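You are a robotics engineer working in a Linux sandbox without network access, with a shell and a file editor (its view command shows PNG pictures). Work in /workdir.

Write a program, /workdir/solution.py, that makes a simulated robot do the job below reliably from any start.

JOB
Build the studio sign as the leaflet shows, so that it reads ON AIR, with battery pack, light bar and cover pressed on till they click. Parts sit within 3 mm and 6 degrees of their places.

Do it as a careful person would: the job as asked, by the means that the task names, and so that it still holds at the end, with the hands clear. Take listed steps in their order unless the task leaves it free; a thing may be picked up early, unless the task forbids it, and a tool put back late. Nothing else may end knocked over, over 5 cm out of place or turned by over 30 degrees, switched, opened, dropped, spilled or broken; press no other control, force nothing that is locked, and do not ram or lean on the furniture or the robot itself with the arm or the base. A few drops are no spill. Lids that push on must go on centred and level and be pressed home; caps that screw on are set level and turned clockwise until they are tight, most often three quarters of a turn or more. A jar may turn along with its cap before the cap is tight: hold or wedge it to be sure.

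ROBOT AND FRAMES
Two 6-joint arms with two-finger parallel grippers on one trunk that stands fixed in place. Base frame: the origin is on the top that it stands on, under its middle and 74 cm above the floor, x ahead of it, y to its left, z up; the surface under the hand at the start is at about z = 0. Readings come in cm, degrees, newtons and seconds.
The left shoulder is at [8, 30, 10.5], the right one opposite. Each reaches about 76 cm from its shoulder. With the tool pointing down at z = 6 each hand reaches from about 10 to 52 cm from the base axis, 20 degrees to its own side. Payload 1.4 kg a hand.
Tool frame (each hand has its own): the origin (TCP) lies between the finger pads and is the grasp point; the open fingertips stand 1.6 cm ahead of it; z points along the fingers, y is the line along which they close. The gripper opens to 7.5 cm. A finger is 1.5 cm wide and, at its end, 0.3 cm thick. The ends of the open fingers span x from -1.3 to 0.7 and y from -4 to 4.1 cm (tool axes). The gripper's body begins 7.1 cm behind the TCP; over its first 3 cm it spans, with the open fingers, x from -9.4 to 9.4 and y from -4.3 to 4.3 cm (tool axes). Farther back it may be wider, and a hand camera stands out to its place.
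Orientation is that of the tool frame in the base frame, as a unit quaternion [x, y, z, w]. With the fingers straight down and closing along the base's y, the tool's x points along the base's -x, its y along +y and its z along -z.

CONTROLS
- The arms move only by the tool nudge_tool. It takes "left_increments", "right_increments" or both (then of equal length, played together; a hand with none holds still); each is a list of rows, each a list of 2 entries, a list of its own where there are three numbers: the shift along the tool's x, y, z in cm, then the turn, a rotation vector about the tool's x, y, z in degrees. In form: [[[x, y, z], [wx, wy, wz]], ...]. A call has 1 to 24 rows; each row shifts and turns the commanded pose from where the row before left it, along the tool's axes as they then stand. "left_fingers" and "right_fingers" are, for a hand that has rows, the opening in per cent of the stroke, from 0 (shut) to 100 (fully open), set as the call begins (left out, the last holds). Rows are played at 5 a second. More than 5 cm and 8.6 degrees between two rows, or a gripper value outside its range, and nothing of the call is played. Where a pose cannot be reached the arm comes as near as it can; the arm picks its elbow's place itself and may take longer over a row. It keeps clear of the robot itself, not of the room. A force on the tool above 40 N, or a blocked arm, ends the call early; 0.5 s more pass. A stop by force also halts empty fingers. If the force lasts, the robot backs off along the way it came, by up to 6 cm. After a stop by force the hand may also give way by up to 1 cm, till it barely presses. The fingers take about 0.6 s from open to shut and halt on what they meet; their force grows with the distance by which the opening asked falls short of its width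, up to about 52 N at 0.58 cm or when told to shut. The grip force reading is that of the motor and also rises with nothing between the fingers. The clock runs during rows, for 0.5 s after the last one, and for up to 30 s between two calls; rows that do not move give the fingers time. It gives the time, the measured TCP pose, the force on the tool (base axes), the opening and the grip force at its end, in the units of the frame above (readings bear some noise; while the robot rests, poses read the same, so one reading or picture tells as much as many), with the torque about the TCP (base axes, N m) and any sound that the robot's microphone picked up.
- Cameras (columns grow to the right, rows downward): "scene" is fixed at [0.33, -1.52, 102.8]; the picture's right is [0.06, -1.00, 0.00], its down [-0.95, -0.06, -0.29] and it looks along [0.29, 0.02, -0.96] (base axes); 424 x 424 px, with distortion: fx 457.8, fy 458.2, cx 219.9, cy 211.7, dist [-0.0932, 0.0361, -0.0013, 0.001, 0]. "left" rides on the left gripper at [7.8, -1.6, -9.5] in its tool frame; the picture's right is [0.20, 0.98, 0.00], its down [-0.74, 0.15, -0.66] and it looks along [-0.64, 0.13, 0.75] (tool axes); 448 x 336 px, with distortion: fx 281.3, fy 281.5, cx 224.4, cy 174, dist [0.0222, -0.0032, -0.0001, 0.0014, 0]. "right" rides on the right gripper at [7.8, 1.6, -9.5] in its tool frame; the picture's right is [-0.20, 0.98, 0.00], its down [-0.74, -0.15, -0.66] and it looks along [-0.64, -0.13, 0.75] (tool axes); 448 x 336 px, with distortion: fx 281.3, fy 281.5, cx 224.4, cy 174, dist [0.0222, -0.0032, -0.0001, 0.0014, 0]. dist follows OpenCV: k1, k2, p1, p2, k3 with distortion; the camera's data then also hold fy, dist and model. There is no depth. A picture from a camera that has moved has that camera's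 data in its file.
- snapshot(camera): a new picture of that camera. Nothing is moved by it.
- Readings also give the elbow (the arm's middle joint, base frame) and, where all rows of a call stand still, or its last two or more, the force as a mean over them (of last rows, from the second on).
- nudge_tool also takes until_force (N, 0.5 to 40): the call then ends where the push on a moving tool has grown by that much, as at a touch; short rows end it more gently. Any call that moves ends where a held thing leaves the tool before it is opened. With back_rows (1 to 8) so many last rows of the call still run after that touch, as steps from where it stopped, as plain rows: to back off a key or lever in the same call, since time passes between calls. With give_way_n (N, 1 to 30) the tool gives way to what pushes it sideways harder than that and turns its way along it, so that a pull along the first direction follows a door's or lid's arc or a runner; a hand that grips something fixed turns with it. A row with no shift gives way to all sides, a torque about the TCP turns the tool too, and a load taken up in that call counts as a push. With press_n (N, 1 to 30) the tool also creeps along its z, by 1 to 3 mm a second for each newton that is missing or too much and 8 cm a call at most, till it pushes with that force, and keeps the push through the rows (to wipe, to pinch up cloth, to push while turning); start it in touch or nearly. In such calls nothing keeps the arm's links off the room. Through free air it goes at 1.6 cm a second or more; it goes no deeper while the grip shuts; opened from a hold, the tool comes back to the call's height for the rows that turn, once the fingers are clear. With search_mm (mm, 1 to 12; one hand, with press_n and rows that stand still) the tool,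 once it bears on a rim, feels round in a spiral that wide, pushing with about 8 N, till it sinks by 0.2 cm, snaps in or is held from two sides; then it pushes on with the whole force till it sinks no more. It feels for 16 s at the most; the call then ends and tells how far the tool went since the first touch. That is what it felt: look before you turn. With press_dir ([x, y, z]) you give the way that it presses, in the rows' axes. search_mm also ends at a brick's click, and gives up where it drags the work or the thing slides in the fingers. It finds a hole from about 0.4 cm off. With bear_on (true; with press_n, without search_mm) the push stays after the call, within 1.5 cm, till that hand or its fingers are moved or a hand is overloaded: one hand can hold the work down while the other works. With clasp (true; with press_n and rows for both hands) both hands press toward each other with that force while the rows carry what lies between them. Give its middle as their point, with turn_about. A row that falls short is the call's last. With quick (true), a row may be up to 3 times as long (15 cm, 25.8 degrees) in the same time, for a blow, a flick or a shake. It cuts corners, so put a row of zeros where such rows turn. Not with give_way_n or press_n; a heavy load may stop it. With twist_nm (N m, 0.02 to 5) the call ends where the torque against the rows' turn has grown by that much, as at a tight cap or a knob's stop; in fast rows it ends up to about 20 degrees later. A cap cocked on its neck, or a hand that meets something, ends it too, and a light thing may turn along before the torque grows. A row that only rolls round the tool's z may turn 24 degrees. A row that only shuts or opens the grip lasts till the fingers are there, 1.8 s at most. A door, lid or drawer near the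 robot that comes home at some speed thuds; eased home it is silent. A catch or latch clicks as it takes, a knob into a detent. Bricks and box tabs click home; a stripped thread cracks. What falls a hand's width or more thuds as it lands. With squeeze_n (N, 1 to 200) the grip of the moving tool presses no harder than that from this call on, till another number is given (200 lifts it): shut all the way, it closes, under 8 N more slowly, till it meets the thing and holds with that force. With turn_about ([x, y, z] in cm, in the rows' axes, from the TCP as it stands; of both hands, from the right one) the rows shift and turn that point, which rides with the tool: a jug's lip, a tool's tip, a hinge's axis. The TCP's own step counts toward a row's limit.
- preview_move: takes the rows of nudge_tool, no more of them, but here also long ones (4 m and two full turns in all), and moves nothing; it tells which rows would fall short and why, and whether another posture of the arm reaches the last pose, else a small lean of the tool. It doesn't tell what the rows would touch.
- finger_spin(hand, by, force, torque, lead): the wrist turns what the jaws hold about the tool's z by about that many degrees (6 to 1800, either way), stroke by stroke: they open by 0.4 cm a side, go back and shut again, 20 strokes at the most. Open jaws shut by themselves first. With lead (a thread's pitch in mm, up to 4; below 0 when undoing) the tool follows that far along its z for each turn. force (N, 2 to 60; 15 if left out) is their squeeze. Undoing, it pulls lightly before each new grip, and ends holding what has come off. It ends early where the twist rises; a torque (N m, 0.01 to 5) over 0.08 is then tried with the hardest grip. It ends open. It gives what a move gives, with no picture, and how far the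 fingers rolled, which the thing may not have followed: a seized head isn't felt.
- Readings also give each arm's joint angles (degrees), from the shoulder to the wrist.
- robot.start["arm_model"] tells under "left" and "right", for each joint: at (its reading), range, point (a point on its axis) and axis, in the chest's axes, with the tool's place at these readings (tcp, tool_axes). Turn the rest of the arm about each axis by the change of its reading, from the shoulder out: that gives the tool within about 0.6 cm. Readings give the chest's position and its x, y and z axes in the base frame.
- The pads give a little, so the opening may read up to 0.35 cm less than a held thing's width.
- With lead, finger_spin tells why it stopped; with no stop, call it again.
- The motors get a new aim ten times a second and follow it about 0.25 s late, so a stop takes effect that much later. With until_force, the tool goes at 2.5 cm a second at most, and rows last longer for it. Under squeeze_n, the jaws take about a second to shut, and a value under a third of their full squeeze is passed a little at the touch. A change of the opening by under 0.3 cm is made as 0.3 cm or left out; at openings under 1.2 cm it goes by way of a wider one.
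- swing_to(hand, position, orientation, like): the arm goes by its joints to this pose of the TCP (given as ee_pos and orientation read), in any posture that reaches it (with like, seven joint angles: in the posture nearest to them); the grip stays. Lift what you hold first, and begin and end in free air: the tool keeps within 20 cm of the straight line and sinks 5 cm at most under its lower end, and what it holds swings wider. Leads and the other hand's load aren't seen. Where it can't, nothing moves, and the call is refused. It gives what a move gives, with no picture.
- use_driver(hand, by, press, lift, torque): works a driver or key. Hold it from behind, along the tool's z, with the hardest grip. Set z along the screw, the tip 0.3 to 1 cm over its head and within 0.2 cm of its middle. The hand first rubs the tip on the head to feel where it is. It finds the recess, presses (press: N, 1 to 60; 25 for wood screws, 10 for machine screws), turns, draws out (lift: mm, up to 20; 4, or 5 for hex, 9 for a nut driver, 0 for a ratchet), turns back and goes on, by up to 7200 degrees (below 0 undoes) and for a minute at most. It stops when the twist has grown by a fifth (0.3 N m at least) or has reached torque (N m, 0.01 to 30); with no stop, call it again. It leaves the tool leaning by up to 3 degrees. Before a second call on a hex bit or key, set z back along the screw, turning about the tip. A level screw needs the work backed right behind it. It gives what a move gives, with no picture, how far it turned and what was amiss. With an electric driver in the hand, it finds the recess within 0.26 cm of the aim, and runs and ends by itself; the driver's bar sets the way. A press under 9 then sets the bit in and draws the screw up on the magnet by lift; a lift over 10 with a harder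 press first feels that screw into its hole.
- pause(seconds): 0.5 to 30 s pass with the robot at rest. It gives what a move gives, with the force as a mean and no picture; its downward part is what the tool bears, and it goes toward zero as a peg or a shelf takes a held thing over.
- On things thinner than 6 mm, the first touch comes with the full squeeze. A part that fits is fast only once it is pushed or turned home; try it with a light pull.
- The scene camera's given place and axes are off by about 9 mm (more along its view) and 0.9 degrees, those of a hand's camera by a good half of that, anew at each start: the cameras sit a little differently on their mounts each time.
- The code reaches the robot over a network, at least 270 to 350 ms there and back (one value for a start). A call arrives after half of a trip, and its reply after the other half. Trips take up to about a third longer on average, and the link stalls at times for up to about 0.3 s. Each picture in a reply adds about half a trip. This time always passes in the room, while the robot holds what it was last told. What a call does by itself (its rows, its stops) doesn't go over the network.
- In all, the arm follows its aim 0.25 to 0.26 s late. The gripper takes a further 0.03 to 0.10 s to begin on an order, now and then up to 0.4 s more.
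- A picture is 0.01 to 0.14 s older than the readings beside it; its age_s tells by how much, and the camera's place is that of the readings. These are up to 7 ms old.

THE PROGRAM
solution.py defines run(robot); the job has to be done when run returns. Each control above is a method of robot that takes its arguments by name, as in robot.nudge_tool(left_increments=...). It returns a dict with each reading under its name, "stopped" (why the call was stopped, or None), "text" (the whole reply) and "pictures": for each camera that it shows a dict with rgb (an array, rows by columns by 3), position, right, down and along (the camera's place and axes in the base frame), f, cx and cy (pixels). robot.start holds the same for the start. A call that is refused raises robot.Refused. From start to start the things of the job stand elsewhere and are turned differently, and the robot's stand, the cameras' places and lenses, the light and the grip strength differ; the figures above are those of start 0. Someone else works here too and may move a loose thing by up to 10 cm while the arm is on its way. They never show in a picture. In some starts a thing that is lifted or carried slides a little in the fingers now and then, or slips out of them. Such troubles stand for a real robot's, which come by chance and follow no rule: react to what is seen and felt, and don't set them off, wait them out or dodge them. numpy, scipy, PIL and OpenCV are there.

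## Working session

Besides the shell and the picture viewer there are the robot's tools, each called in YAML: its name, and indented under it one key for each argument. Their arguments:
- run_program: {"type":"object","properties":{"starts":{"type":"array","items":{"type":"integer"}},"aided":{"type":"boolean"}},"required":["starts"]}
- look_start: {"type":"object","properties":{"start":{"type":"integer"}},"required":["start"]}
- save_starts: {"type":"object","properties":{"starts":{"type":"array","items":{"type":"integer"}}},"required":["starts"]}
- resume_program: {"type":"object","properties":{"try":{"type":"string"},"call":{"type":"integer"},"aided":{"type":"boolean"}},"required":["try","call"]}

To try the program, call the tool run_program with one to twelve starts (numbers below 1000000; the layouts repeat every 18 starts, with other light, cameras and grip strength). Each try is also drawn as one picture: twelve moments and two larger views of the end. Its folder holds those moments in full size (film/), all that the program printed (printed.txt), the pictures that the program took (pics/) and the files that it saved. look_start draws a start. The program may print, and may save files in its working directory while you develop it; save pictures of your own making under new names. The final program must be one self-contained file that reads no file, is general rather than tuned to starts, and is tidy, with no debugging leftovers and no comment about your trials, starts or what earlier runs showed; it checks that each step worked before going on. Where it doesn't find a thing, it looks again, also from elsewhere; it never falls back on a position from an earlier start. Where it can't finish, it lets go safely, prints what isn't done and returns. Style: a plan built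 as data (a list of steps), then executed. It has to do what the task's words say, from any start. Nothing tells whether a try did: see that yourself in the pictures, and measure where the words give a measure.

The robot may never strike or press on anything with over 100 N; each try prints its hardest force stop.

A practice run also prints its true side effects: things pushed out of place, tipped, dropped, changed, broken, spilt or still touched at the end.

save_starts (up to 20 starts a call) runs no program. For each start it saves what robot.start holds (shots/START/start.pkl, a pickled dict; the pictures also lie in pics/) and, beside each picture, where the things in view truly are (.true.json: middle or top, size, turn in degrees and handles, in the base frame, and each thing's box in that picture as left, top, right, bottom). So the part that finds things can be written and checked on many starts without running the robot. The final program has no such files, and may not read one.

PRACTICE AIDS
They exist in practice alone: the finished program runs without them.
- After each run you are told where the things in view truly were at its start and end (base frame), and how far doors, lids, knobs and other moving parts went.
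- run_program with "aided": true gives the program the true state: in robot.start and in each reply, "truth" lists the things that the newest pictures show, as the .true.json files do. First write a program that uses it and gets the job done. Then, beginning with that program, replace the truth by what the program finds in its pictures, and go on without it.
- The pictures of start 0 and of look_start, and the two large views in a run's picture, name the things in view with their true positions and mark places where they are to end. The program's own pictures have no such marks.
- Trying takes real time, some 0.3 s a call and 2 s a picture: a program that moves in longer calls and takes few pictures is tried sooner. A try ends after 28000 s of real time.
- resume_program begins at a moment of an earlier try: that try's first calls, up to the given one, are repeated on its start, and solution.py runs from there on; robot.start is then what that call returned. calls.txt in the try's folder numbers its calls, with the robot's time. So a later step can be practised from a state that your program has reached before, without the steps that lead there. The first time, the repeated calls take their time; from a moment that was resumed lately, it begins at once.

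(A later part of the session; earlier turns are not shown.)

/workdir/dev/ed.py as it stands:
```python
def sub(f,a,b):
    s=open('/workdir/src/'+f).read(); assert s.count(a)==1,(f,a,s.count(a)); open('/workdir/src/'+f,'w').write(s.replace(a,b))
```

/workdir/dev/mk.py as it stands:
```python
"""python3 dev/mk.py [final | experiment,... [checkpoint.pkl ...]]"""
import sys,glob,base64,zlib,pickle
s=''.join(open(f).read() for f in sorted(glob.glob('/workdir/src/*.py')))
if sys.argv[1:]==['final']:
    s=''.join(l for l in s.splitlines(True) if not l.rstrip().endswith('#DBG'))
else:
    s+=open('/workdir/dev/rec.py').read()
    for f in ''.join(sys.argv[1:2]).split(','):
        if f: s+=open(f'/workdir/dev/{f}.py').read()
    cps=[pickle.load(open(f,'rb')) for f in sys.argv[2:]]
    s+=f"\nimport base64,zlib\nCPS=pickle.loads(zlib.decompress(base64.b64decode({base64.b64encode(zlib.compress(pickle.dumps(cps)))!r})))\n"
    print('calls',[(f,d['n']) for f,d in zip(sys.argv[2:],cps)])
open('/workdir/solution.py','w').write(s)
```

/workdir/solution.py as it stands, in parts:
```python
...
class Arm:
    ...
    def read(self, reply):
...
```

```bash
cd /workdir && cat src/m_seat.py
```

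```text
# ---------------------------------------------------------------- fitting the parts into the sign

HOVER, ENTERED, CAPTURE, FLEX, BELOW_THE_FLOOR = 0.5, 0.6, 0.12, 0.017, -0.3
DIPS, ENTRIES = 8, 3
PRESSES, POKES = (15, 21, 26), (20, 27, 33)
REACHES = (0.25, 0.3, 0.35, 0.4, 0.45, 0.5, 0.55, 0.6)
ZIGZAG = [reach * (-1) ** k * Y for k, reach in enumerate(REACHES)]
STAR = [reach * rot(Z, 153 * k) @ Y for k, reach in enumerate(np.repeat(REACHES[:5], 2))]


def wiggle(force):
    """A push straight down that sways round a little, to help a part down its lead-in."""
    return [-Z * force * 0.6] + [force * (0.3 * rot(Z, turn) @ X - Z) for turn in range(0, 576, 72)] + [-Z * force]


def captured(landings, holes, blur):
    return 1 / (1 + np.exp(np.minimum(30, (cdist(landings, holes, "chebyshev") - CAPTURE) / blur)))


class Opening:
    """The opening for a held part. Both ends of the part's underside are given as offsets from its rim, the first end first."""

    def __init__(self, arm, seat, end):
        self.arm, half = arm, arm.part.shape.high[0]
        self.turn = np.eye(4) if end > 0 else HALF_TURN
        self.rim = shift(0, 0, arm.part.depth) @ seat @ self.turn
        self.marks = np.array([(half, 0, 0), (-half, 0, 0)])

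    def point(self, end):
        return apply(self.arm.hold @ self.turn, self.marks[end])

    def ends(self):
        return apply(inv(self.rim) @ self.arm.pose() @ self.arm.hold @ self.turn, self.marks) - self.marks

    def tool(self, ends):
        first, second = self.marks + ends
        along = unit(first - second)
        across = unit(np.cross(Z, along))
        place = pose(np.column_stack([along, across, np.cross(along, across)]), (first + second) / 2)
        return self.arm.tool_for(self.rim @ place @ self.turn)

    def sinks(self):
        """Tells whether a short part has gone in; one that stands in the lead-in is helped by a push."""
        depth = -self.ends()[:, 2].mean()
        for force, least in ((5, -1), (10, -0.08), (16, 0.18)):
            if least < depth < 0.45 and not self.arm.part.clicked:
                self.arm.push(self.arm.hold[:3, 3], wiggle(force))
                depth = -self.ends()[:, 2].mean() - FLEX * force
                print('       push', force, '%.2f' % depth)  #DBG
        return depth > 0.35 or self.arm.part.clicked

    def dip(self):
        """Dips a short part onto the rim, each time where the opening is now most likely to be, until it goes in."""
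        holes = lattice(*[np.arange(-0.6, 0.61, 0.06)] * 2, [0])
        chances, correction = np.exp(-0.5 * (holes ** 2).sum(1) / 0.16 ** 2), np.zeros(3)
        for _ in range(DIPS):
            aim = holes[(captured(holes, holes, 0.05) @ chances).argmax()]
            self.arm.slide(*[self.tool(aim + correction + h * Z) for h in (1.0, 0.7, -0.65)], step=0.3, touching=True)
            landing = self.ends().mean(0) * (1, 1, 0)
            print('     dip', aim[:2], self.ends().ravel())  #DBG
            if self.sinks():
                return np.abs(self.ends().mean(0)[:2]).max() < 0.7
            chances *= 1 - 0.7 * captured([landing], holes, 0.03)[0]
            correction = np.clip(correction - 0.6 * (landing - aim), -0.5, 0.5)
            self.arm.relax()
        return False

    def rub(self, hover, end, strokes, holding=(0, 0, 0)):
        """Bears on the rim with one end of a long part and rubs about until it sinks in; gives how deep it is then.

        Meanwhile the first end can be kept where it is by a holding force.
        """
        arm, point = self.arm, self.point(end)
        give = arm.give(point)
        against_drift = np.clip(np.linalg.solve(give[:2, :2], give[:2, 2]), -0.25, 0.25) * (not end)
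        weight, steady = arm.bias_for(point, [*against_drift, -1]), arm.bias_for(self.point(0), self.rim[:3, :3] @ holding)
        most = min(5, 2 / give[2, 2], (40 if arm.part.tall else 28) / np.linalg.norm(arm.pose()[:2, :3] @ point))
        force, windup, trim, searched = min(3, most, 0.75 / give[2, 2]), 0.4, np.zeros((2, 3)), (strokes is STAR, 1, 0)
        aim = hover - np.outer((not end, 1), Z) * (hover[end, 2] + 0.1)
        arm.slide(self.tool(hover), step=0.25, touching=True)
        print('     hover', self.ends().ravel())  #DBG
        arm.slide(self.tool(hover), start=self.tool(hover), bias=steady)
        arm.slide(self.tool(aim), start=self.tool(hover), step=0.2, bias=steady)
        print('     touch', self.ends().ravel())  #DBG
        arm.slide(self.tool(aim), start=self.tool(aim), bias=steady + weight * force)
        for stroke in [*strokes, None]:
            depth, miss = -self.ends()[end, 2], self.ends() - aim
            print('     rub', end, self.ends().ravel(), 'w %.2f F %.1f' % (windup, force), trim.ravel())  #DBG
            if abs(miss[end, 1]) > 0.95 or end and miss[0, 0] > 0.55:
                return -math.inf
            if depth > min(ENTERED, 0.55 * arm.part.depth) or stroke is None:
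                return depth if abs(miss[end, 1]) < 0.6 else -math.inf
            if end:
                trim[:, 2] = np.maximum(-1, trim[:, 2] - 0.7 * np.maximum(0, miss[:, 2] - 0.3))
            elif strokes is ZIGZAG:
                trim[:, 0] = np.clip(trim[0, 0] - 0.5 * miss[0, 0], -0.5, 0.3)
            way = unit((stroke - miss[end]) * searched + 0.01 * stroke)
            goal, force = aim + trim, min(most, 1.2 * force)
            goal[end] += stroke + windup * way - max(0, depth) * Z
            arm.slide(self.tool(goal), step=0.22, bias=steady + weight * force)
            short = (stroke - (self.ends() - aim)[end]) * searched
            windup = np.clip(windup + 0.5 * short @ way, 0, 1.3)
            trim[end] += 0.5 * short


class Fitter:
    """Brings a held part into its opening and presses it home."""

    def __init__(self, world, hands):
        self.world, self.hands = world, hands

    def height(self, arm, seat):
        """How far the highest corner of the held part's underside is above its seat."""
        return apply(arm.pose() @ arm.hold, underside(arm.part))[:, 2].max() - seat[2, 3]

    def enter(self, arm, seat, watcher):
        """Brings the part a little way into its opening: a short part at once, a long one end by end."""
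        part = arm.part
        in_slot = part.long and not part.on_pins
        first = np.outer((HOVER, HOVER + 1.5 * part.long + 0.9 * part.tall), Z) - in_slot * (0.35 - 0.2 * part.tall) * X
        opening = max((Opening(arm, seat, end) for end in (1, -1)),
                      key=lambda o: min(4, leeway(arm.joints(o.tool(first)))) - np.linalg.norm(o.point(0)) / 10
                      - 10 * part.tall * arm.give(o.point(0))[2, 2])
        arm.slide(opening.tool(first + 0.5 * Z), step=0.5)
        self.hands.check_hold(arm, 0.15, watcher)
        if not part.long:
            return opening.dip()
        if opening.rub(first, 0, ZIGZAG if in_slot else STAR) < 0.4:
            return False
        found = opening.ends()[0] * (part.on_pins, 1, 0) + 0.1 * in_slot * X
        second = found + np.outer((-min(1.2, 0.8 * part.depth), HOVER + 0.2), Z)
        if part.tall:
            return opening.rub(second, 1, ZIGZAG, 2 * X) > 0.4
        return opening.rub(second, 1, ZIGZAG, in_slot * X - 1.3 * Z) > 0.1

    def lower(self, arm, seat):
        """Runs a tall part down between its rails; tells whether it got to the bottom."""
        for level in (5.5, 3, 1.5, -0.3):
            arm.slide(arm.tool_for(shift(0, 0, level) @ seat), step=0.45, touching=True)
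            print('   lower', level, '%.2f' % self.height(arm, seat))  #DBG
            if self.height(arm, seat) > max(level, 0) + 1.2:
                return False
        return True

    def press(self, arm, point, forces):
        """Presses down with a point (tool frame), harder each time, until there is a click."""
        for force in forces:
            if not arm.pressed.clicked:
                arm.push(point, [-Z * force * share for share in (0.7, 0.9, 1, 1)])
                print('   press', force, arm.pressed.clicked, apply(arm.pose(), point), arm.reply[arm.side + '_force'])  #DBG
                if arm.hitch:
                    break
        arm.relax()

    def press_home(self, arm, seat, watcher):
        """Presses the held part down; tells whether it clicked or is seen to stand at the bottom of its opening."""
        part = arm.part
        if part.clicks:
            self.press(arm, arm.hold[:3, 3], PRESSES)
        else:
            for force in (5, 9):
                arm.push(arm.hold[:3, 3], wiggle(force))
                print('   seat push', force, '%.2f' % self.height(arm, seat))  #DBG
                if arm.hitch or self.height(arm, seat) < 0.2:
                    break
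            arm.relax()
        if not (part.clicked or part.tall):
            hold = arm.hold
            self.hands.check_hold(arm, 0.25, watcher)
            if self.height(arm, seat) < BELOW_THE_FLOOR:
                arm.hold = hold
            print('   height %.2f' % self.height(arm, seat), 'apart %.2f' % part.apart(arm.pose() @ arm.hold, seat), off_truth(part, seat))  #DBG
        return part.clicked or (self.height(arm, seat) < 0.55 + 0.2 * part.tall
                                and (part.long or part.apart(arm.pose() @ arm.hold, seat) < 1.2))

    def insert(self, arm, seat, watcher):
        """One go at putting the held part in; tells whether it may be let go."""
        part = arm.part
        try:
            entered = self.enter(arm, seat, watcher) or part.clicked
            print('  entered', entered, arm.reply['t'], off_truth(arm.part, seat))  #DBG
            return entered and (not part.tall or self.lower(arm, seat)) and self.press_home(arm, seat, watcher)
        except Trouble as trouble:
            print('  in insert:', trouble)  #DBG
            if arm.part is None and not part.clicked:
                raise trouble
            arm.part = part
            return part.clicked

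    def seat(self, arm, seat):
        """Seats the held part and lets go of it. One that will not go in is lifted clear, and its grasp falls from favour."""
        part, watcher = arm.part, None
        self.world.travel(arm, arm.joints(arm.tool_for(shift(0, 0, part.depth + 2.5) @ seat)))
        arm.pressed = part
        for attempt in range(ENTRIES):
            if watcher is None and (attempt or part.needs_watching):
                watcher = self.hands.watcher(arm, seat)
            if not self.hands.check_hold(arm, 0.25, watcher):
                if attempt == 0:
                    continue
                if not part.tall:
                    self.hands.put_aside(arm)
                    raise Trouble(f"the {part.name} was not held as planned")
            nearly_home = arm.joints(arm.tool_for(shift(0, 0, 0.3) @ seat))
            if self.world.room(arm, nearly_home[None], arm.opening, [PLINTH] + HOLDERS)[0] < 0:
                raise Trouble(f"the {part.name} sits too deep in the {arm.side} hand")
            if self.insert(arm, seat, watcher):
                self.hands.let_go(arm)
                part.pose = seat
                return
            arm.slide(arm.tool_for(shift(0, 0, part.depth + 1.8 - self.height(arm, seat)) @ arm.pose() @ arm.hold), step=0.4)
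        arm.grasp.cost += 7 * (not part.tall)
        raise Trouble(f"the {part.name} did not go into its place")

    def poke(self, part):
        """Presses a part that stands on its catch with the shut fingertips until it clicks."""
        seat = part.seats[0]
        option = cheapest(self.hands.planner.picks(part, seat, part.pokes, TOUCH))
        if option is None:
            raise Trouble(f"no hand can press on the {part.name}")
        arm = option.arm
        option.grasp.cost += 2
        arm.pressed = part
        away = self.hands.touch(part, option, shift(0, 0, 0.2) @ seat)
        print('  poke', arm.side, option.grasp.T[:3, 2], off_truth(part, seat))  #DBG
        self.press(arm, apply(inv(option.grasp.T), part.shape.high[2] * Z), POKES)
        arm.slide(away)
        if not part.clicked:
            raise Trouble(f"the {part.name} did not click")
```

```bash
cd /workdir && grep -H "push 16" runs/05[4-8]_start*/log.txt | head -50; echo; grep -c "push 10" runs/058_start*/log.txt; grep -n "def push" -A28 src/g_arm.py
```

```text
runs/056_start405/log.txt:v021        push 16 0.85
runs/056_start407/log.txt:v023        push 16 0.79
runs/056_start409/log.txt:v021        push 16 0.80
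runs/057_start410/log.txt:v029        push 16 0.86
runs/057_start411/log.txt:v024        push 16 0.82
runs/058_start413/log.txt:v022        push 16 0.82
runs/058_start414/log.txt:v023        push 16 0.16
runs/058_start418/log.txt:v026        push 16 0.52
runs/058_start422/log.txt:v022        push 16 0.81
runs/058_start423/log.txt:v022        push 16 0.72

runs/058_start412/log.txt:5
runs/058_start413/log.txt:3
runs/058_start414/log.txt:6
runs/058_start415/log.txt:4
runs/058_start416/log.txt:3
runs/058_start417/log.txt:4
runs/058_start418/log.txt:1
runs/058_start419/log.txt:3
runs/058_start420/log.txt:1
runs/058_start421/log.txt:3
runs/058_start422/log.txt:2
runs/058_start423/log.txt:2
243:    def push(self, point, forces):
244-        """Bears on what the tool touches at a point (tool frame) with each of the forces (N) in turn."""
245-        yielding = np.linalg.solve(self.jacobian(point), np.append(unit(np.sum(forces, 0)), (0, 0, 0)))
246-        self.heading = np.zeros(6)
247-        leads = self.bias_for(point, forces) + np.clip(2 * yielding, -1, 1) * self.band()
248-        return self.command(np.clip(self.q + leads, JOINT_LOW - 2, JOINT_HIGH + 2))
249-
250-    def relax(self):
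251-        self.heading = np.zeros(6)
252-        self.command([self.q + self.lead / 2, self.q])
253-
254-    def fingers(self, opening):
255-        self.nudge([STILL], **{self.side + "_fingers": float(np.clip(100 * opening / STROKE, 0, 100))})
256-
257-    def boxes(self, q=None):
258-        """The arm as obstacles."""
259-        T, chain = self.calibration.forward(self.side, self.q if q is None else q)
260-        return gripper_boxes(T, self.mount, self.opening) + link_boxes(chain)
```

```bash
cd /workdir && python3 - <<'E'
exec(open('/workdir/dev/ed.py').read())
sub('m_seat.py', '''        """Presses the held part down; tells whether it clicked or is seen to stand at the bottom of its opening."""
''', '''        """Presses the held part down; tells whether it clicked or is seen to stand at the bottom of its opening.

        A sighting that puts the part below the floor of its opening cannot be right and is set aside.
        """
''')
E
cp -r src src_bak_2140
python3 dev/mk.py final && python3 dev/lint.py && grep -n "DBG\|off_truth\|open(\|truth\|pickle" solution.py; wc -l solution.py; sed -n 1,40p solution.py; cp solution.py final_2140.py; md5sum solution.py
```

```text
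once: []
attrs never read set()
2881 lines; longest [128, 128, 128, 128, 128, 127, 127, 127, 127, 127, 127, 126] over 130: 0
['                print(f"{action} {name}: {trouble}")', '    print("Not done: " + ", ".join(undone) if undone else "The sign is built.")']
[]
[]
2880 solution.py
"""Builds the studio sign: battery pack, light bar, the letters ON AIR, red panel and cover, as the leaflet shows.

The steps are listed in PLAN, at the end of this file. Everything is reckoned in the frame of the work board. Models of
the board and the parts are matched to the edges in the cameras' pictures; that finds the parts, shows how they sit in
the hand and corrects the arms' readings. A planner picks hand and grasp, and sets a part down or hands it over where one
grasp will not do. The parts are felt into their openings, and count as home once they click or are seen to be there.
"""
import collections
import contextlib
import copy
import math

import cv2
import numpy as np
from scipy import ndimage
from scipy.spatial import ConvexHull
from scipy.spatial.distance import cdist
from scipy.spatial.transform import Rotation

# ---------------------------------------------------------------- geometry (cm, degrees)

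X, Y, Z = np.eye(3)


def unit(v):
    v = np.asarray(v, float)
    return v / np.linalg.norm(v)


def rot(axis, degrees):
    return cv2.Rodrigues(unit(axis) * math.radians(degrees))[0]


def rotvec(R):
    """Rotation vector of a matrix, in degrees."""
    return np.degrees(Rotation.from_matrix(R).as_rotvec())


def from_rotvec(w):
    return cv2.Rodrigues(np.radians(np.asarray(w, float)))[0]
04d0ccefde7851ee853365a160c90c83  solution.py
```

run_program:
  starts: [424,425,426,427,428,429,430,431,432,433,434,435]

```text
start 424: the program ran to its end; ended at 922 s after 414 calls; force stops 0; side effects: none; picture: runs/059_start424/film.png
truly, at the start (base frame, cm): o-shaped letter middle [31.3, 8.3, 3.5], turned 38.0 degrees; n-shaped letter middle [43.7, 22.3, 3.5], turned -25.0 degrees; a-shaped letter middle [55.5, 21.5, 0.6], turned 84.0 degrees; i-shaped letter middle [48.7, 24.2, 3.5], turned -68.0 degrees; r-shaped letter middle [18.4, 23.8, 2.9], turned -83.0 degrees; red panel middle [35.5, -27.3, 4.9], turned 0.0 degrees; light bar middle [41.1, -1.0, 1.3], turned 69.0 degrees; battery pack middle [48.7, -16.6, 2.0], turned -1.0 degrees; sign cover middle [35.5, -38.5, 1.9], turned 0.0 degrees; field recorder middle [48.0, 33.5, 3.1], turned -90.0 degrees; blue lead middle [33.4, 44.5, 0.3]; headphone amp middle [48.0, 46.5, 3.7], turned -90.0 degrees; purple lead middle [25.5, 44.5, 0.3]; blue work board middle [35.5, -9.0, 1.3], turned -90.0 degrees; sign plinth middle [29.1, -9.0, 6.1], turned -90.0 degrees; purple t-shirt middle [36.3, -56.2, 4.4], its own corners (two of the hem, then the upper outer ends) [[35.5, -46.8, 0.3], [38.1, -57.2, 0.2], [23.4, -48.1, 1.2], [42.2, -49.3, 0.1]], the middle of its top edge [33.1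, -67.2, 0.5], 12% lying open
truly, at the end (base frame, cm): o-shaped letter middle [25.4, -0.3, 5.1], turned -90.0 degrees; n-shaped letter middle [25.4, -4.1, 5.1], turned -90.0 degrees; a-shaped letter middle [25.4, -10.1, 5.1], turned -90.0 degrees; i-shaped letter middle [25.4, -13.8, 5.1], turned -90.0 degrees; r-shaped letter middle [25.4, -17.7, 5.1], turned -90.0 degrees; red panel middle [27.2, -8.9, 6.5], turned 90.0 degrees; battery pack middle [32.1, -9.0, 3.6], turned 90.0 degrees; sign cover middle [27.2, -9.0, 11.3], turned 90.0 degrees; purple plug middle [23.4, 58.4, 0.6], turned 0.0 degrees; purple lead middle [25.5, 44.5, 0.3]; purple plug middle [27.6, 58.4, 0.6], turned 0.0 degrees; blue plug middle [31.4, 59.5, 0.7], turned 0.0 degrees; purple t-shirt middle [36.3, -56.2, 4.4], its own corners (two of the hem, then the upper outer ends) [[35.5, -46.8, 0.3], [38.1, -57.2, 0.2], [23.4, -48.1, 1.2], [42.2, -49.3, 0.1]], the middle of its top edge [33.1, -67.2, 0.5], 12% lying open; blue lead middle [33.4, 44.5, 0.3]; blue plug middle [35.6, 59.5, 0.7], turned 0.0 degrees; headphone amp middle [48.0, 46.5, 3.7], turned -90.0 degrees
The sign is built.

start 425: the program ran to its end; ended at 929 s after 428 calls; force stops 0; side effects: none; picture: runs/059_start425/film.png
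truly, at the start (base frame, cm): o-shaped letter middle [28.6, -6.1, 3.5], turned -147.0 degrees; n-shaped letter middle [49.8, 9.7, 3.5], turned 9.0 degrees; a-shaped letter middle [39.9, 2.3, 3.5], turned 45.0 degrees; i-shaped letter middle [49.7, 4.3, 3.5], turned -128.0 degrees; r-shaped letter middle [13.1, 5.4, 2.9], turned -36.0 degrees; red panel middle [35.5, -42.3, 4.9], turned 0.0 degrees; light bar middle [40.4, -27.9, 1.3], turned -101.0 degrees; battery pack middle [46.3, -24.7, 2.0], turned -81.0 degrees; sign cover middle [35.5, -53.5, 1.9], turned 0.0 degrees; headphone amp middle [48.0, 31.5, 3.7], turned -90.0 degrees; blue lead middle [33.4, 29.5, 0.3]; blue work board middle [35.5, -24.0, 1.3], turned -90.0 degrees; sign plinth middle [29.1, -24.0, 6.1], turned -90.0 degrees; field recorder middle [48.0, 18.5, 3.1], turned -90.0 degrees; purple lead middle [25.5, 29.5, 0.3]; blue plug middle [35.6, 44.5, 0.7], turned 0.0 degrees
truly, at the end (base frame, cm): o-shaped letter middle [25.4, -15.3, 5.1], turned -90.0 degrees; n-shaped letter middle [25.4, -19.0, 5.1], turned -89.0 degrees; a-shaped letter middle [25.4, -25.0, 5.1], turned 90.0 degrees; i-shaped letter middle [25.4, -28.9, 5.1], turned -90.0 degrees; r-shaped letter middle [25.4, -32.7, 5.1], turned -91.0 degrees; red panel middle [27.2, -23.9, 6.5], turned 90.0 degrees; battery pack middle [32.1, -24.0, 3.6], turned 90.0 degrees; sign cover middle [27.2, -24.0, 11.3], turned 90.0 degrees; purple plug middle [23.4, 43.4, 0.6], turned 0.0 degrees; yellow plug middle [23.4, 58.3, 0.6], turned 180.0 degrees; purple plug middle [27.6, 43.4, 0.6], turned 0.0 degrees; yellow plug middle [27.6, 58.3, 0.6], turned -180.0 degrees; blue plug middle [31.4, 44.5, 0.7], turned 0.0 degrees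; red plug middle [31.4, 57.5, 0.7], turned 180.0 degrees; blue plug middle [35.6, 44.5, 0.7], turned 0.0 degrees; red plug middle [35.6, 57.5, 0.7], turned -180.0 degrees
fit battery pack: the battery pack slipped out of the right hand
The sign is built.

start 426: the program ran to its end; ended at 959 s after 427 calls; force stops 0; side effects: none; picture: runs/059_start426/film.png
truly, at the start (base frame, cm): o-shaped letter middle [24.5, 23.0, 3.5], turned 42.0 degrees; n-shaped letter middle [53.4, 33.4, 0.6], turned -76.0 degrees; a-shaped letter middle [44.3, 39.5, 3.5], turned 162.0 degrees; i-shaped letter middle [39.7, 28.5, 3.5], turned -40.0 degrees; r-shaped letter middle [13.7, 45.8, 2.9], turned 130.0 degrees; red panel middle [35.5, -12.3, 4.9], turned 0.0 degrees; light bar middle [44.8, 1.1, 1.3], turned 98.0 degrees; battery pack middle [36.9, -16.8, 2.0], turned -138.0 degrees; sign cover middle [35.5, -23.5, 1.9], turned 0.0 degrees; purple t-shirt middle [36.2, -41.2, 4.3], its own corners (two of the hem, then the upper outer ends) [[35.5, -31.8, 0.3], [38.1, -42.2, 0.2], [23.2, -33.2, 1.2], [42.2, -34.3, 0.1]], the middle of its top edge [33.1, -52.2, 0.5], 12% lying open; field recorder middle [48.0, 48.5, 3.1], turned -90.0 degrees; blue work board middle [35.5, 6.0, 1.3], turned -90.0 degrees; sign plinth middle [29.1, 6.0, 6.1], turned -90.0 degrees; studio sign leaflet middle [61.0, 6.0, 13.3], turned -90.0 degrees; blue lead middle [33.4, 59.5, 0.3]; headphone amp middle [48.0, 61.5, 3.7], turned -90.0 degrees
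truly, at the end (base frame, cm): o-shaped letter middle [25.4, 14.7, 5.1], turned -90.0 degrees; n-shaped letter middle [25.4, 10.9, 5.1], turned -90.0 degrees; a-shaped letter middle [25.4, 4.8, 5.1], turned 90.0 degrees; i-shaped letter middle [25.4, 1.1, 5.1], turned -90.0 degrees; r-shaped letter middle [25.4, -2.8, 5.1], turned -90.0 degrees; red panel middle [27.2, 6.0, 6.5], turned 90.0 degrees; battery pack middle [32.1, 6.0, 3.6], turned 90.0 degrees; sign cover middle [27.2, 6.0, 11.3], turned 90.0 degrees; purple lead middle [25.5, 59.5, 0.3]; purple t-shirt middle [36.2, -41.2, 4.3], its own corners (two of the hem, then the upper outer ends) [[35.5, -31.8, 0.3], [38.1, -42.2, 0.2], [23.2, -33.2, 1.2], [42.2, -34.3, 0.1]], the middle of its top edge [33.1, -52.2, 0.5], 12% lying open; blue lead middle [33.4, 59.5, 0.3]; purple plug middle [23.4, 73.4, 0.6], turned 0.0 degrees; purple plug middle [27.6, 73.4, 0.6], turned 0.0 degrees; blue plug middle [31.4, 74.5, 0.7], turned 0.0 degrees; blue plug middle [35.6, 74.5, 0.7], turned 0.0 degrees; field recorder middle [48.0, 48.5, 3.1], turned -90.0 degrees
The sign is built.

start 427: the program ran to its end; ended at 1042 s after 500 calls; force stops 0; side effects: none; picture: runs/059_start427/film.png
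truly, at the start (base frame, cm): o-shaped letter middle [30.6, 18.7, 3.5], turned 38.0 degrees; n-shaped letter middle [48.3, 29.3, 3.5], turned 148.0 degrees; a-shaped letter middle [47.2, 21.7, 3.5], turned 59.0 degrees; i-shaped letter middle [39.2, 30.3, 3.5], turned -55.0 degrees; r-shaped letter middle [26.1, 33.9, 2.9], turned 144.0 degrees; red panel middle [35.5, -22.3, 4.9], turned 0.0 degrees; light bar middle [45.6, -0.5, 1.3], turned -90.0 degrees; battery pack middle [39.5, -6.2, 2.0], turned -73.0 degrees; sign cover middle [35.5, -33.5, 1.9], turned 0.0 degrees; field recorder middle [48.0, 38.5, 3.1], turned -90.0 degrees; purple t-shirt middle [36.3, -51.2, 4.4], its own corners (two of the hem, then the upper outer ends) [[35.5, -41.8, 0.3], [38.1, -52.2, 0.2], [23.4, -43.1, 1.2], [42.2, -44.3, 0.1]], the middle of its top edge [33.1, -62.2, 0.5], 12% lying open; blue lead middle [33.4, 49.5, 0.3]; headphone amp middle [48.0, 51.5, 3.7], turned -90.0 degrees; purple lead middle [25.5, 49.5, 0.3]; blue work board middle [35.5, -4.0, 1.3], turned -90.0 degrees; sign plinth middle [29.1, -4.0, 6.1], turned -90.0 degrees
truly, at the end (base frame, cm): o-shaped letter middle [25.4, 4.7, 5.1], turned -90.0 degrees; n-shaped letter middle [25.5, 0.8, 5.1], turned -90.0 degrees; a-shaped letter middle [25.4, -5.1, 5.1], turned -90.0 degrees; i-shaped letter middle [25.4, -9.0, 5.1], turned -90.0 degrees; r-shaped letter middle [25.4, -12.7, 5.1], turned -89.0 degrees; red panel middle [27.3, -4.1, 6.5], turned 90.0 degrees; battery pack middle [32.1, -4.0, 3.7], turned -90.0 degrees; sign cover middle [27.2, -4.0, 11.3], turned 90.0 degrees; purple lead middle [25.5, 49.5, 0.3]; purple plug middle [23.4, 63.4, 0.6], turned 0.0 degrees; purple plug middle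 [27.6, 63.4, 0.6], turned 0.0 degrees; purple t-shirt middle [36.3, -51.2, 4.4], its own corners (two of the hem, then the upper outer ends) [[35.5, -41.8, 0.3], [38.1, -52.2, 0.2], [23.4, -43.1, 1.2], [42.2, -44.3, 0.1]], the middle of its top edge [33.1, -62.2, 0.5], 12% lying open; blue plug middle [31.4, 64.5, 0.7], turned 0.0 degrees; blue lead middle [33.4, 49.5, 0.3]; blue plug middle [35.6, 64.5, 0.7], turned 0.0 degrees; yellow plug middle [23.4, 78.3, 0.6], turned 180.0 degrees
The sign is built.

start 428: the program ran to its end; ended at 1459 s after 624 calls; force stops 0; side effects: none; picture: runs/059_start428/film.png
truly, at the start (base frame, cm): o-shaped letter middle [13.3, -6.1, 0.9], turned -42.0 degrees; n-shaped letter middle [48.6, 19.8, 0.6], turned -113.0 degrees; a-shaped letter middle [44.5, 15.2, 3.5], turned -167.0 degrees; i-shaped letter middle [32.0, 29.7, 0.6], turned 23.0 degrees; r-shaped letter middle [25.3, 22.8, 3.5], turned -153.0 degrees; red panel middle [30.5, -27.3, 4.9], turned 0.0 degrees; light bar middle [38.8, 2.8, 1.3], turned 109.0 degrees; battery pack middle [42.0, -11.5, 2.0], turned 146.0 degrees; sign cover middle [30.5, -38.5, 1.9], turned 0.0 degrees; field recorder middle [43.0, 33.5, 3.1], turned -90.0 degrees; headphone amp middle [43.0, 46.5, 3.7], turned -90.0 degrees; blue lead middle [28.4, 44.5, 0.3]; blue work board middle [30.5, -9.0, 1.3], turned -90.0 degrees; studio sign leaflet middle [56.0, -9.0, 13.3], turned -90.0 degrees; sign plinth middle [24.1, -9.0, 6.1], turned -90.0 degrees; purple t-shirt middle [31.3, -56.2, 4.4], its own corners (two of the hem, then the upper outer ends) [[30.5, -46.8, 0.3], [33.1, -57.2, 0.2], [18.4, -48.1, 1.2], [37.2, -49.3, 0.1]], the middle of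 its top edge [28.1, -67.2, 0.5], 12% lying open
truly, at the end (base frame, cm): o-shaped letter middle [20.4, -0.3, 5.1], turned -90.0 degrees; n-shaped letter middle [20.4, -4.1, 5.1], turned -90.0 degrees; a-shaped letter middle [20.4, -10.2, 5.1], turned 89.0 degrees; red panel middle [22.2, -9.1, 6.5], turned 90.0 degrees; light bar middle [23.8, -9.0, 3.3], turned 90.0 degrees; battery pack middle [27.1, -9.0, 3.6], turned -90.0 degrees; sign cover middle [22.2, -9.0, 11.3], turned 90.0 degrees; purple t-shirt middle [31.3, -56.2, 4.4], its own corners (two of the hem, then the upper outer ends) [[30.5, -46.8, 0.3], [33.1, -57.2, 0.2], [18.4, -48.1, 1.2], [37.2, -49.3, 0.1]], the middle of its top edge [28.1, -67.2, 0.5], 12% lying open; blue lead middle [28.4, 44.5, 0.3]; headphone amp middle [43.0, 46.5, 3.7], turned -90.0 degrees; audio interface middle [43.0, 66.0, 3.9], turned -90.0 degrees; field recorder middle [43.0, 33.5, 3.1], turned -90.0 degrees; yellow lead middle [20.5, 87.6, 0.3]
fit battery pack: the battery pack is not as it was
fit letter A: the letter A is not as it was
The sign is built.

start 429: the program ran to its end; ended at 872 s after 397 calls; force stops 0; side effects: none; picture: runs/059_start429/film.png
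truly, at the start (base frame, cm): o-shaped letter middle [17.5, 12.3, 3.5], turned -15.0 degrees; n-shaped letter middle [49.1, 23.4, 0.6], turned 106.0 degrees; a-shaped letter middle [33.5, 29.7, 0.6], turned 180.0 degrees; i-shaped letter middle [36.4, 17.0, 3.5], turned -3.0 degrees; r-shaped letter middle [24.8, 16.3, 3.5], turned 82.0 degrees; red panel middle [30.5, -27.3, 4.9], turned 0.0 degrees; light bar middle [41.5, -11.7, 1.3], turned -92.0 degrees; battery pack middle [35.0, -10.1, 2.0], turned -145.0 degrees; sign cover middle [30.5, -38.5, 1.9], turned 0.0 degrees; field recorder middle [43.0, 33.5, 3.1], turned -90.0 degrees; headphone amp middle [43.0, 46.5, 3.7], turned -90.0 degrees; blue lead middle [28.4, 44.5, 0.3]; studio sign leaflet middle [56.3, -11.5, 13.3], turned -89.0 degrees; blue work board middle [30.5, -9.0, 1.3], turned -90.0 degrees; purple lead middle [20.5, 44.5, 0.3]; sign plinth middle [24.1, -9.0, 6.1], turned -90.0 degrees
truly, at the end (base frame, cm): o-shaped letter middle [20.4, -0.3, 5.1], turned -90.0 degrees; n-shaped letter middle [20.4, -4.1, 5.1], turned -90.0 degrees; a-shaped letter middle [20.4, -10.1, 5.1], turned -90.0 degrees; i-shaped letter middle [20.4, -13.9, 5.1], turned -90.0 degrees; r-shaped letter middle [20.4, -17.7, 5.1], turned -90.0 degrees; red panel middle [22.2, -9.0, 6.5], turned 90.0 degrees; battery pack middle [27.1, -9.0, 3.6], turned 91.0 degrees; sign cover middle [22.2, -9.0, 11.3], turned 90.0 degrees; purple plug middle [18.4, 58.4, 0.6], turned 0.0 degrees; purple lead middle [20.5, 44.5, 0.3]; purple plug middle [22.6, 58.4, 0.6], turned 0.0 degrees; blue plug middle [26.4, 59.5, 0.7], turned 0.0 degrees; purple t-shirt middle [31.3, -56.2, 4.4], its own corners (two of the hem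, then the upper outer ends) [[30.5, -46.8, 0.3], [33.1, -57.2, 0.2], [18.4, -48.1, 1.2], [37.2, -49.3, 0.1]], the middle of its top edge [28.1, -67.2, 0.5], 12% lying open; blue lead middle [28.4, 44.5, 0.3]; blue plug middle [30.6, 59.5, 0.7], turned 0.0 degrees; yellow plug middle [22.6, 73.3, 0.6], turned -180.0 degrees
The sign is built.

start 430: the program ran to its end; ended at 944 s after 440 calls; force stops 0; side effects: none; picture: runs/059_start430/film.png
truly, at the start (base frame, cm): o-shaped letter middle [22.7, 13.2, 3.5], turned 149.0 degrees; n-shaped letter middle [39.7, 29.3, 3.5], turned -129.0 degrees; a-shaped letter middle [45.6, 18.4, 3.5], turned 81.0 degrees; i-shaped letter middle [36.3, 21.8, 3.5], turned 25.0 degrees; r-shaped letter middle [29.7, 35.1, 2.9], turned -44.0 degrees; red panel middle [35.5, -22.3, 4.9], turned 0.0 degrees; light bar middle [46.1, 2.6, 1.3], turned 81.0 degrees; battery pack middle [43.1, -12.1, 2.0], turned -132.0 degrees; sign cover middle [35.5, -33.5, 1.9], turned 0.0 degrees; field recorder middle [48.0, 38.5, 3.1], turned -90.0 degrees; purple t-shirt middle [36.3, -51.2, 4.4], its own corners (two of the hem, then the upper outer ends) [[35.5, -41.8, 0.3], [38.1, -52.2, 0.2], [23.4, -43.1, 1.2], [42.2, -44.3, 0.1]], the middle of its top edge [33.1, -62.2, 0.5], 12% lying open; blue lead middle [33.4, 49.5, 0.3]; headphone amp middle [48.0, 51.5, 3.7], turned -90.0 degrees; purple lead middle [25.5, 49.5, 0.3]; blue work board middle [35.5, -4.0, 1.3], turned -90.0 degrees; sign plinth middle [29.1, -4.0, 6.1], turned -90.0 degrees
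truly, at the end (base frame, cm): o-shaped letter middle [25.4, 4.7, 5.1], turned 90.0 degrees; n-shaped letter middle [25.5, 0.9, 5.1], turned -90.0 degrees; a-shaped letter middle [25.4, -5.1, 5.1], turned 90.0 degrees; i-shaped letter middle [25.5, -8.9, 5.1], turned -90.0 degrees; r-shaped letter middle [25.5, -12.8, 5.1], turned -90.0 degrees; red panel middle [27.2, -3.9, 6.5], turned 90.0 degrees; battery pack middle [32.1, -4.0, 3.6], turned 90.0 degrees; sign cover middle [27.2, -4.0, 11.3], turned 90.0 degrees; purple lead middle [25.5, 49.5, 0.3]; purple plug middle [23.4, 63.4, 0.6], turned 0.0 degrees; purple plug middle [27.6, 63.4, 0.6], turned 0.0 degrees; purple t-shirt middle [36.3, -51.2, 4.4], its own corners (two of the hem, then the upper outer ends) [[35.5, -41.8, 0.3], [38.1, -52.2, 0.2], [23.4, -43.1, 1.2], [42.2, -44.3, 0.1]], the middle of its top edge [33.1, -62.2, 0.5], 12% lying open; blue plug middle [31.4, 64.5, 0.7], turned 0.0 degrees; blue lead middle [33.4, 49.5, 0.3]; blue plug middle [35.6, 64.5, 0.7], turned 0.0 degrees; yellow plug middle [27.6, 78.3, 0.6], turned -180.0 degrees
fit battery pack: the battery pack is not as it was
The sign is built.

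start 431: the program ran to its end; ended at 1112 s after 462 calls; force stops 0; side effects: none; picture: runs/059_start431/film.png
truly, at the start (base frame, cm): o-shaped letter middle [24.2, 8.6, 3.5], turned -9.0 degrees; n-shaped letter middle [40.7, 20.4, 3.5], turned 167.0 degrees; a-shaped letter middle [44.2, 15.0, 3.5], turned 25.0 degrees; i-shaped letter middle [30.0, 19.0, 3.5], turned 2.0 degrees; r-shaped letter middle [6.7, 14.0, 2.9], turned 161.0 degrees; red panel middle [30.5, -27.3, 4.9], turned 0.0 degrees; light bar middle [36.3, -7.1, 1.3], turned 96.0 degrees; battery pack middle [42.5, 1.6, 2.0], turned -99.0 degrees; sign cover middle [30.5, -38.5, 1.9], turned 0.0 degrees; field recorder middle [43.0, 33.5, 3.1], turned -90.0 degrees; headphone amp middle [43.0, 46.5, 3.7], turned -90.0 degrees; blue lead middle [28.4, 44.5, 0.3]; blue work board middle [30.5, -9.0, 1.3], turned -90.0 degrees; studio sign leaflet middle [56.0, -9.0, 13.3], turned -90.0 degrees; purple lead middle [20.5, 44.5, 0.3]; sign plinth middle [24.1, -9.0, 6.1], turned -90.0 degrees
truly, at the end (base frame, cm): o-shaped letter middle [20.4, -0.3, 5.1], turned -90.0 degrees; n-shaped letter middle [20.4, -4.1, 5.1], turned -90.0 degrees; a-shaped letter middle [20.4, -10.1, 5.1], turned -90.0 degrees; i-shaped letter middle [20.4, -13.9, 5.1], turned -89.0 degrees; r-shaped letter middle [20.4, -17.8, 5.1], turned -90.0 degrees; red panel middle [22.2, -9.0, 6.5], turned 90.0 degrees; battery pack middle [27.1, -9.0, 3.6], turned -91.0 degrees; sign cover middle [22.2, -9.0, 11.3], turned 90.0 degrees; purple lead middle [20.5, 44.5, 0.3]; purple plug middle [22.6, 58.4, 0.6], turned 0.0 degrees; purple t-shirt middle [31.3, -56.2, 4.4], its own corners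 (two of the hem, then the upper outer ends) [[30.5, -46.8, 0.3], [33.1, -57.2, 0.2], [18.4, -48.1, 1.2], [37.2, -49.3, 0.1]], the middle of its top edge [28.1, -67.2, 0.5], 12% lying open; blue plug middle [26.4, 59.5, 0.7], turned 0.0 degrees; blue lead middle [28.4, 44.5, 0.3]; blue plug middle [30.6, 59.5, 0.7], turned 0.0 degrees; headphone amp middle [43.0, 46.5, 3.7], turned -90.0 degrees; audio interface middle [43.0, 66.0, 3.9], turned -90.0 degrees
fit battery pack: the battery pack is not as it was
The sign is built.

start 432: the program ran to its end; ended at 1041 s after 453 calls; force stops 0; side effects: none; picture: runs/059_start432/film.png
truly, at the start (base frame, cm): o-shaped letter middle [22.0, 16.8, 3.5], turned -174.0 degrees; n-shaped letter middle [42.9, 28.0, 3.5], turned 75.0 degrees; a-shaped letter middle [53.6, 28.2, 0.6], turned 126.0 degrees; i-shaped letter middle [54.7, 21.6, 0.6], turned 104.0 degrees; r-shaped letter middle [27.3, 23.0, 3.5], turned -134.0 degrees; red panel middle [35.5, -22.3, 4.9], turned 0.0 degrees; light bar middle [42.0, 3.8, 1.3], turned -61.0 degrees; battery pack middle [48.2, -17.0, 2.0], turned -110.0 degrees; sign cover middle [35.5, -33.5, 1.9], turned 0.0 degrees; field recorder middle [48.0, 38.5, 3.1], turned -90.0 degrees; purple t-shirt middle [36.3, -51.2, 4.4], its own corners (two of the hem, then the upper outer ends) [[35.5, -41.8, 0.3], [38.1, -52.2, 0.2], [23.4, -43.1, 1.2], [42.2, -44.3, 0.1]], the middle of its top edge [33.1, -62.2, 0.5], 12% lying open; blue lead middle [33.4, 49.5, 0.3]; headphone amp middle [48.0, 51.5, 3.7], turned -90.0 degrees; blue work board middle [35.5, -4.0, 1.3], turned -90.0 degrees; sign plinth middle [29.1, -4.0, 6.1], turned -90.0 degrees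; studio sign leaflet middle [61.2, -4.2, 13.3], turned -90.0 degrees
truly, at the end (base frame, cm): o-shaped letter middle [25.4, 4.7, 5.1], turned 90.0 degrees; n-shaped letter middle [25.4, 0.9, 5.1], turned -90.0 degrees; a-shaped letter middle [25.4, -5.1, 5.1], turned -90.0 degrees; i-shaped letter middle [25.4, -8.9, 5.1], turned -89.0 degrees; r-shaped letter middle [25.4, -12.7, 5.1], turned -90.0 degrees; red panel middle [27.3, -4.1, 6.5], turned 90.0 degrees; battery pack middle [32.1, -4.0, 3.6], turned -90.0 degrees; sign cover middle [27.2, -4.0, 11.3], turned 90.0 degrees; purple lead middle [25.5, 49.5, 0.3]; blue lead middle [33.4, 49.5, 0.3]; purple t-shirt middle [36.3, -51.2, 4.4], its own corners (two of the hem, then the upper outer ends) [[35.5, -41.8, 0.3], [38.1, -52.2, 0.2], [23.4, -43.1, 1.2], [42.2, -44.3, 0.1]], the middle of its top edge [33.1, -62.2, 0.5], 12% lying open; headphone amp middle [48.0, 51.5, 3.7], turned -90.0 degrees; field recorder middle [48.0, 38.5, 3.1], turned -90.0 degrees
fit light bar: the light bar slipped out of the left hand
fit letter A: no way to take the letter A to its place
The sign is built.

start 433: the program ran to its end; ended at 958 s after 420 calls; force stops 0; side effects: none; picture: runs/059_start433/film.png
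truly, at the start (base frame, cm): o-shaped letter middle [19.6, 11.8, 2.9], turned 88.0 degrees; n-shaped letter middle [53.6, 29.2, 0.6], turned 114.0 degrees; a-shaped letter middle [49.7, 20.8, 3.5], turned 132.0 degrees; i-shaped letter middle [43.8, 28.1, 3.5], turned 130.0 degrees; r-shaped letter middle [26.6, 35.2, 0.6], turned 146.0 degrees; red panel middle [35.5, -22.3, 4.9], turned 0.0 degrees; light bar middle [39.5, 0.0, 1.7], turned -90.0 degrees; battery pack middle [45.1, 2.6, 2.0], turned 155.0 degrees; sign cover middle [35.5, -33.5, 1.9], turned 0.0 degrees; field recorder middle [48.0, 38.5, 3.1], turned -90.0 degrees; blue lead middle [33.4, 49.5, 0.3]; purple t-shirt middle [36.3, -51.2, 4.4], its own corners (two of the hem, then the upper outer ends) [[35.5, -41.8, 0.3], [38.1, -52.2, 0.2], [23.4, -43.1, 1.2], [42.2, -44.3, 0.1]], the middle of its top edge [33.1, -62.2, 0.5], 12% lying open; headphone amp middle [48.0, 51.5, 3.7], turned -90.0 degrees; purple lead middle [25.5, 49.5, 0.3]; blue work board middle [35.5, -4.0, 1.3], turned -90.0 degrees; sign plinth middle [29.1, -4.0, 6.1], turned -90.0 degrees
truly, at the end (base frame, cm): o-shaped letter middle [25.5, 4.6, 5.1], turned 90.0 degrees; n-shaped letter middle [25.5, 0.9, 5.1], turned -90.0 degrees; a-shaped letter middle [25.5, -5.2, 5.1], turned 90.0 degrees; i-shaped letter middle [25.5, -9.0, 5.1], turned 90.0 degrees; r-shaped letter middle [25.5, -12.7, 5.1], turned -90.0 degrees; red panel middle [27.3, -4.1, 6.5], turned 90.0 degrees; battery pack middle [32.1, -4.0, 3.6], turned 90.0 degrees; sign cover middle [27.2, -4.0, 11.3], turned 90.0 degrees; purple lead middle [25.5, 49.5, 0.3]; purple plug middle [23.4, 63.4, 0.6], turned 0.0 degrees; purple plug middle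 [27.6, 63.4, 0.6], turned 0.0 degrees; purple t-shirt middle [36.3, -51.2, 4.4], its own corners (two of the hem, then the upper outer ends) [[35.5, -41.8, 0.3], [38.1, -52.2, 0.2], [23.4, -43.1, 1.2], [42.2, -44.3, 0.1]], the middle of its top edge [33.1, -62.2, 0.5], 12% lying open; blue lead middle [33.4, 49.5, 0.3]; blue plug middle [31.4, 64.5, 0.7], turned 0.0 degrees; blue plug middle [35.6, 64.5, 0.7], turned 0.0 degrees; headphone amp middle [48.0, 51.5, 3.7], turned -90.0 degrees
The sign is built.

start 434: the program ran to its end; ended at 906 s after 413 calls; force stops 0; side effects: none; picture: runs/059_start434/film.png
truly, at the start (base frame, cm): o-shaped letter middle [29.3, 12.8, 3.5], turned 90.0 degrees; n-shaped letter middle [35.5, 18.0, 3.5], turned -90.0 degrees; a-shaped letter middle [39.9, 23.9, 3.5], turned 177.0 degrees; i-shaped letter middle [39.0, 37.7, 1.4], turned -88.0 degrees; r-shaped letter middle [31.4, 26.5, 3.5], turned 41.0 degrees; red panel middle [35.5, -22.3, 4.9], turned 0.0 degrees; light bar middle [42.3, 4.9, 1.3], turned 63.0 degrees; battery pack middle [34.9, -27.1, 2.0], turned 91.0 degrees; sign cover middle [35.5, -33.5, 1.9], turned 0.0 degrees; field recorder middle [48.0, 38.5, 3.1], turned -90.0 degrees; purple t-shirt middle [36.3, -51.2, 4.4], its own corners (two of the hem, then the upper outer ends) [[35.5, -41.8, 0.3], [38.1, -52.2, 0.2], [23.4, -43.1, 1.2], [42.2, -44.3, 0.1]], the middle of its top edge [33.1, -62.2, 0.5], 12% lying open; blue lead middle [33.4, 49.5, 0.3]; headphone amp middle [48.0, 51.5, 3.7], turned -90.0 degrees; purple lead middle [25.5, 49.5, 0.3]; blue work board middle [35.5, -4.0, 1.3], turned -90.0 degrees; sign plinth middle [29.1, -4.0, 6.1], turned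 -90.0 degrees
truly, at the end (base frame, cm): o-shaped letter middle [25.4, 4.7, 5.1], turned 90.0 degrees; n-shaped letter middle [25.4, 0.9, 5.1], turned -90.0 degrees; a-shaped letter middle [25.4, -5.1, 5.1], turned 90.0 degrees; i-shaped letter middle [25.4, -8.9, 5.1], turned 90.0 degrees; r-shaped letter middle [25.4, -12.7, 5.1], turned -90.0 degrees; red panel middle [27.3, -4.1, 6.5], turned 90.0 degrees; battery pack middle [32.1, -4.0, 3.6], turned -90.0 degrees; sign cover middle [27.2, -4.0, 11.3], turned 90.0 degrees; purple lead middle [25.5, 49.5, 0.3]; blue lead middle [33.4, 49.5, 0.3]; purple t-shirt middle [36.3, -51.2, 4.4], its own corners (two of the hem, then the upper outer ends) [[35.5, -41.8, 0.3], [38.1, -52.2, 0.2], [23.4, -43.1, 1.2], [42.2, -44.3, 0.1]], the middle of its top edge [33.1, -62.2, 0.5], 12% lying open; headphone amp middle [48.0, 51.5, 3.7], turned -90.0 degrees; field recorder middle [48.0, 38.5, 3.1], turned -90.0 degrees
The sign is built.

start 435: the program ran to its end; ended at 929 s after 411 calls; force stops 0; side effects: none; picture: runs/059_start435/film.png
truly, at the start (base frame, cm): o-shaped letter middle [17.4, 15.5, 2.9], turned 151.0 degrees; n-shaped letter middle [49.3, 29.2, 3.5], turned 85.0 degrees; a-shaped letter middle [40.1, 22.1, 3.5], turned 131.0 degrees; i-shaped letter middle [33.9, 35.2, 0.6], turned -154.0 degrees; r-shaped letter middle [17.3, 25.1, 0.6], turned 77.0 degrees; red panel middle [35.5, -22.3, 4.9], turned 0.0 degrees; light bar middle [46.5, 8.1, 1.3], turned -83.0 degrees; battery pack middle [43.7, -6.6, 2.0], turned -116.0 degrees; sign cover middle [35.5, -33.5, 1.9], turned 0.0 degrees; field recorder middle [48.0, 38.5, 3.1], turned -90.0 degrees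; purple t-shirt middle [36.3, -51.2, 4.4], its own corners (two of the hem, then the upper outer ends) [[35.5, -41.8, 0.3], [38.1, -52.2, 0.2], [23.4, -43.1, 1.2], [42.2, -44.3, 0.1]], the middle of its top edge [33.1, -62.2, 0.5], 12% lying open; blue lead middle [33.4, 49.5, 0.3]; headphone amp middle [48.0, 51.5, 3.7], turned -90.0 degrees; purple lead middle [25.5, 49.5, 0.3]; blue work board middle [35.5, -4.0, 1.3], turned -90.0 degrees; sign plinth middle [29.1, -4.0, 6.1], turned -90.0 degrees
truly, at the end (base frame, cm): o-shaped letter middle [25.4, 4.7, 5.1], turned 90.0 degrees; n-shaped letter middle [25.4, 0.9, 5.1], turned -90.0 degrees; a-shaped letter middle [25.4, -5.1, 5.1], turned 90.0 degrees; i-shaped letter middle [25.4, -9.0, 5.1], turned -90.0 degrees; r-shaped letter middle [25.5, -12.8, 5.1], turned -90.0 degrees; red panel middle [27.2, -4.1, 6.5], turned 90.0 degrees; battery pack middle [32.1, -4.0, 3.6], turned -90.0 degrees; sign cover middle [27.2, -4.0, 11.3], turned 90.0 degrees; purple lead middle [25.5, 49.5, 0.3]; purple plug middle [23.4, 63.4, 0.6], turned 0.0 degrees; purple plug middle [27.6, 63.4, 0.6], turned 0.0 degrees; purple t-shirt middle [36.3, -51.2, 4.4], its own corners (two of the hem, then the upper outer ends) [[35.5, -41.8, 0.3], [38.1, -52.2, 0.2], [23.4, -43.1, 1.2], [42.2, -44.3, 0.1]], the middle of its top edge [33.1, -62.2, 0.5], 12% lying open; blue lead middle [33.4, 49.5, 0.3]; blue plug middle [31.4, 64.5, 0.7], turned 0.0 degrees; blue plug middle [35.6, 64.5, 0.7], turned 0.0 degrees; headphone amp middle [48.0, 51.5, 3.7], turned -90.0 degrees
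fit letter R: the letter R is not as it was
The sign is built.
```

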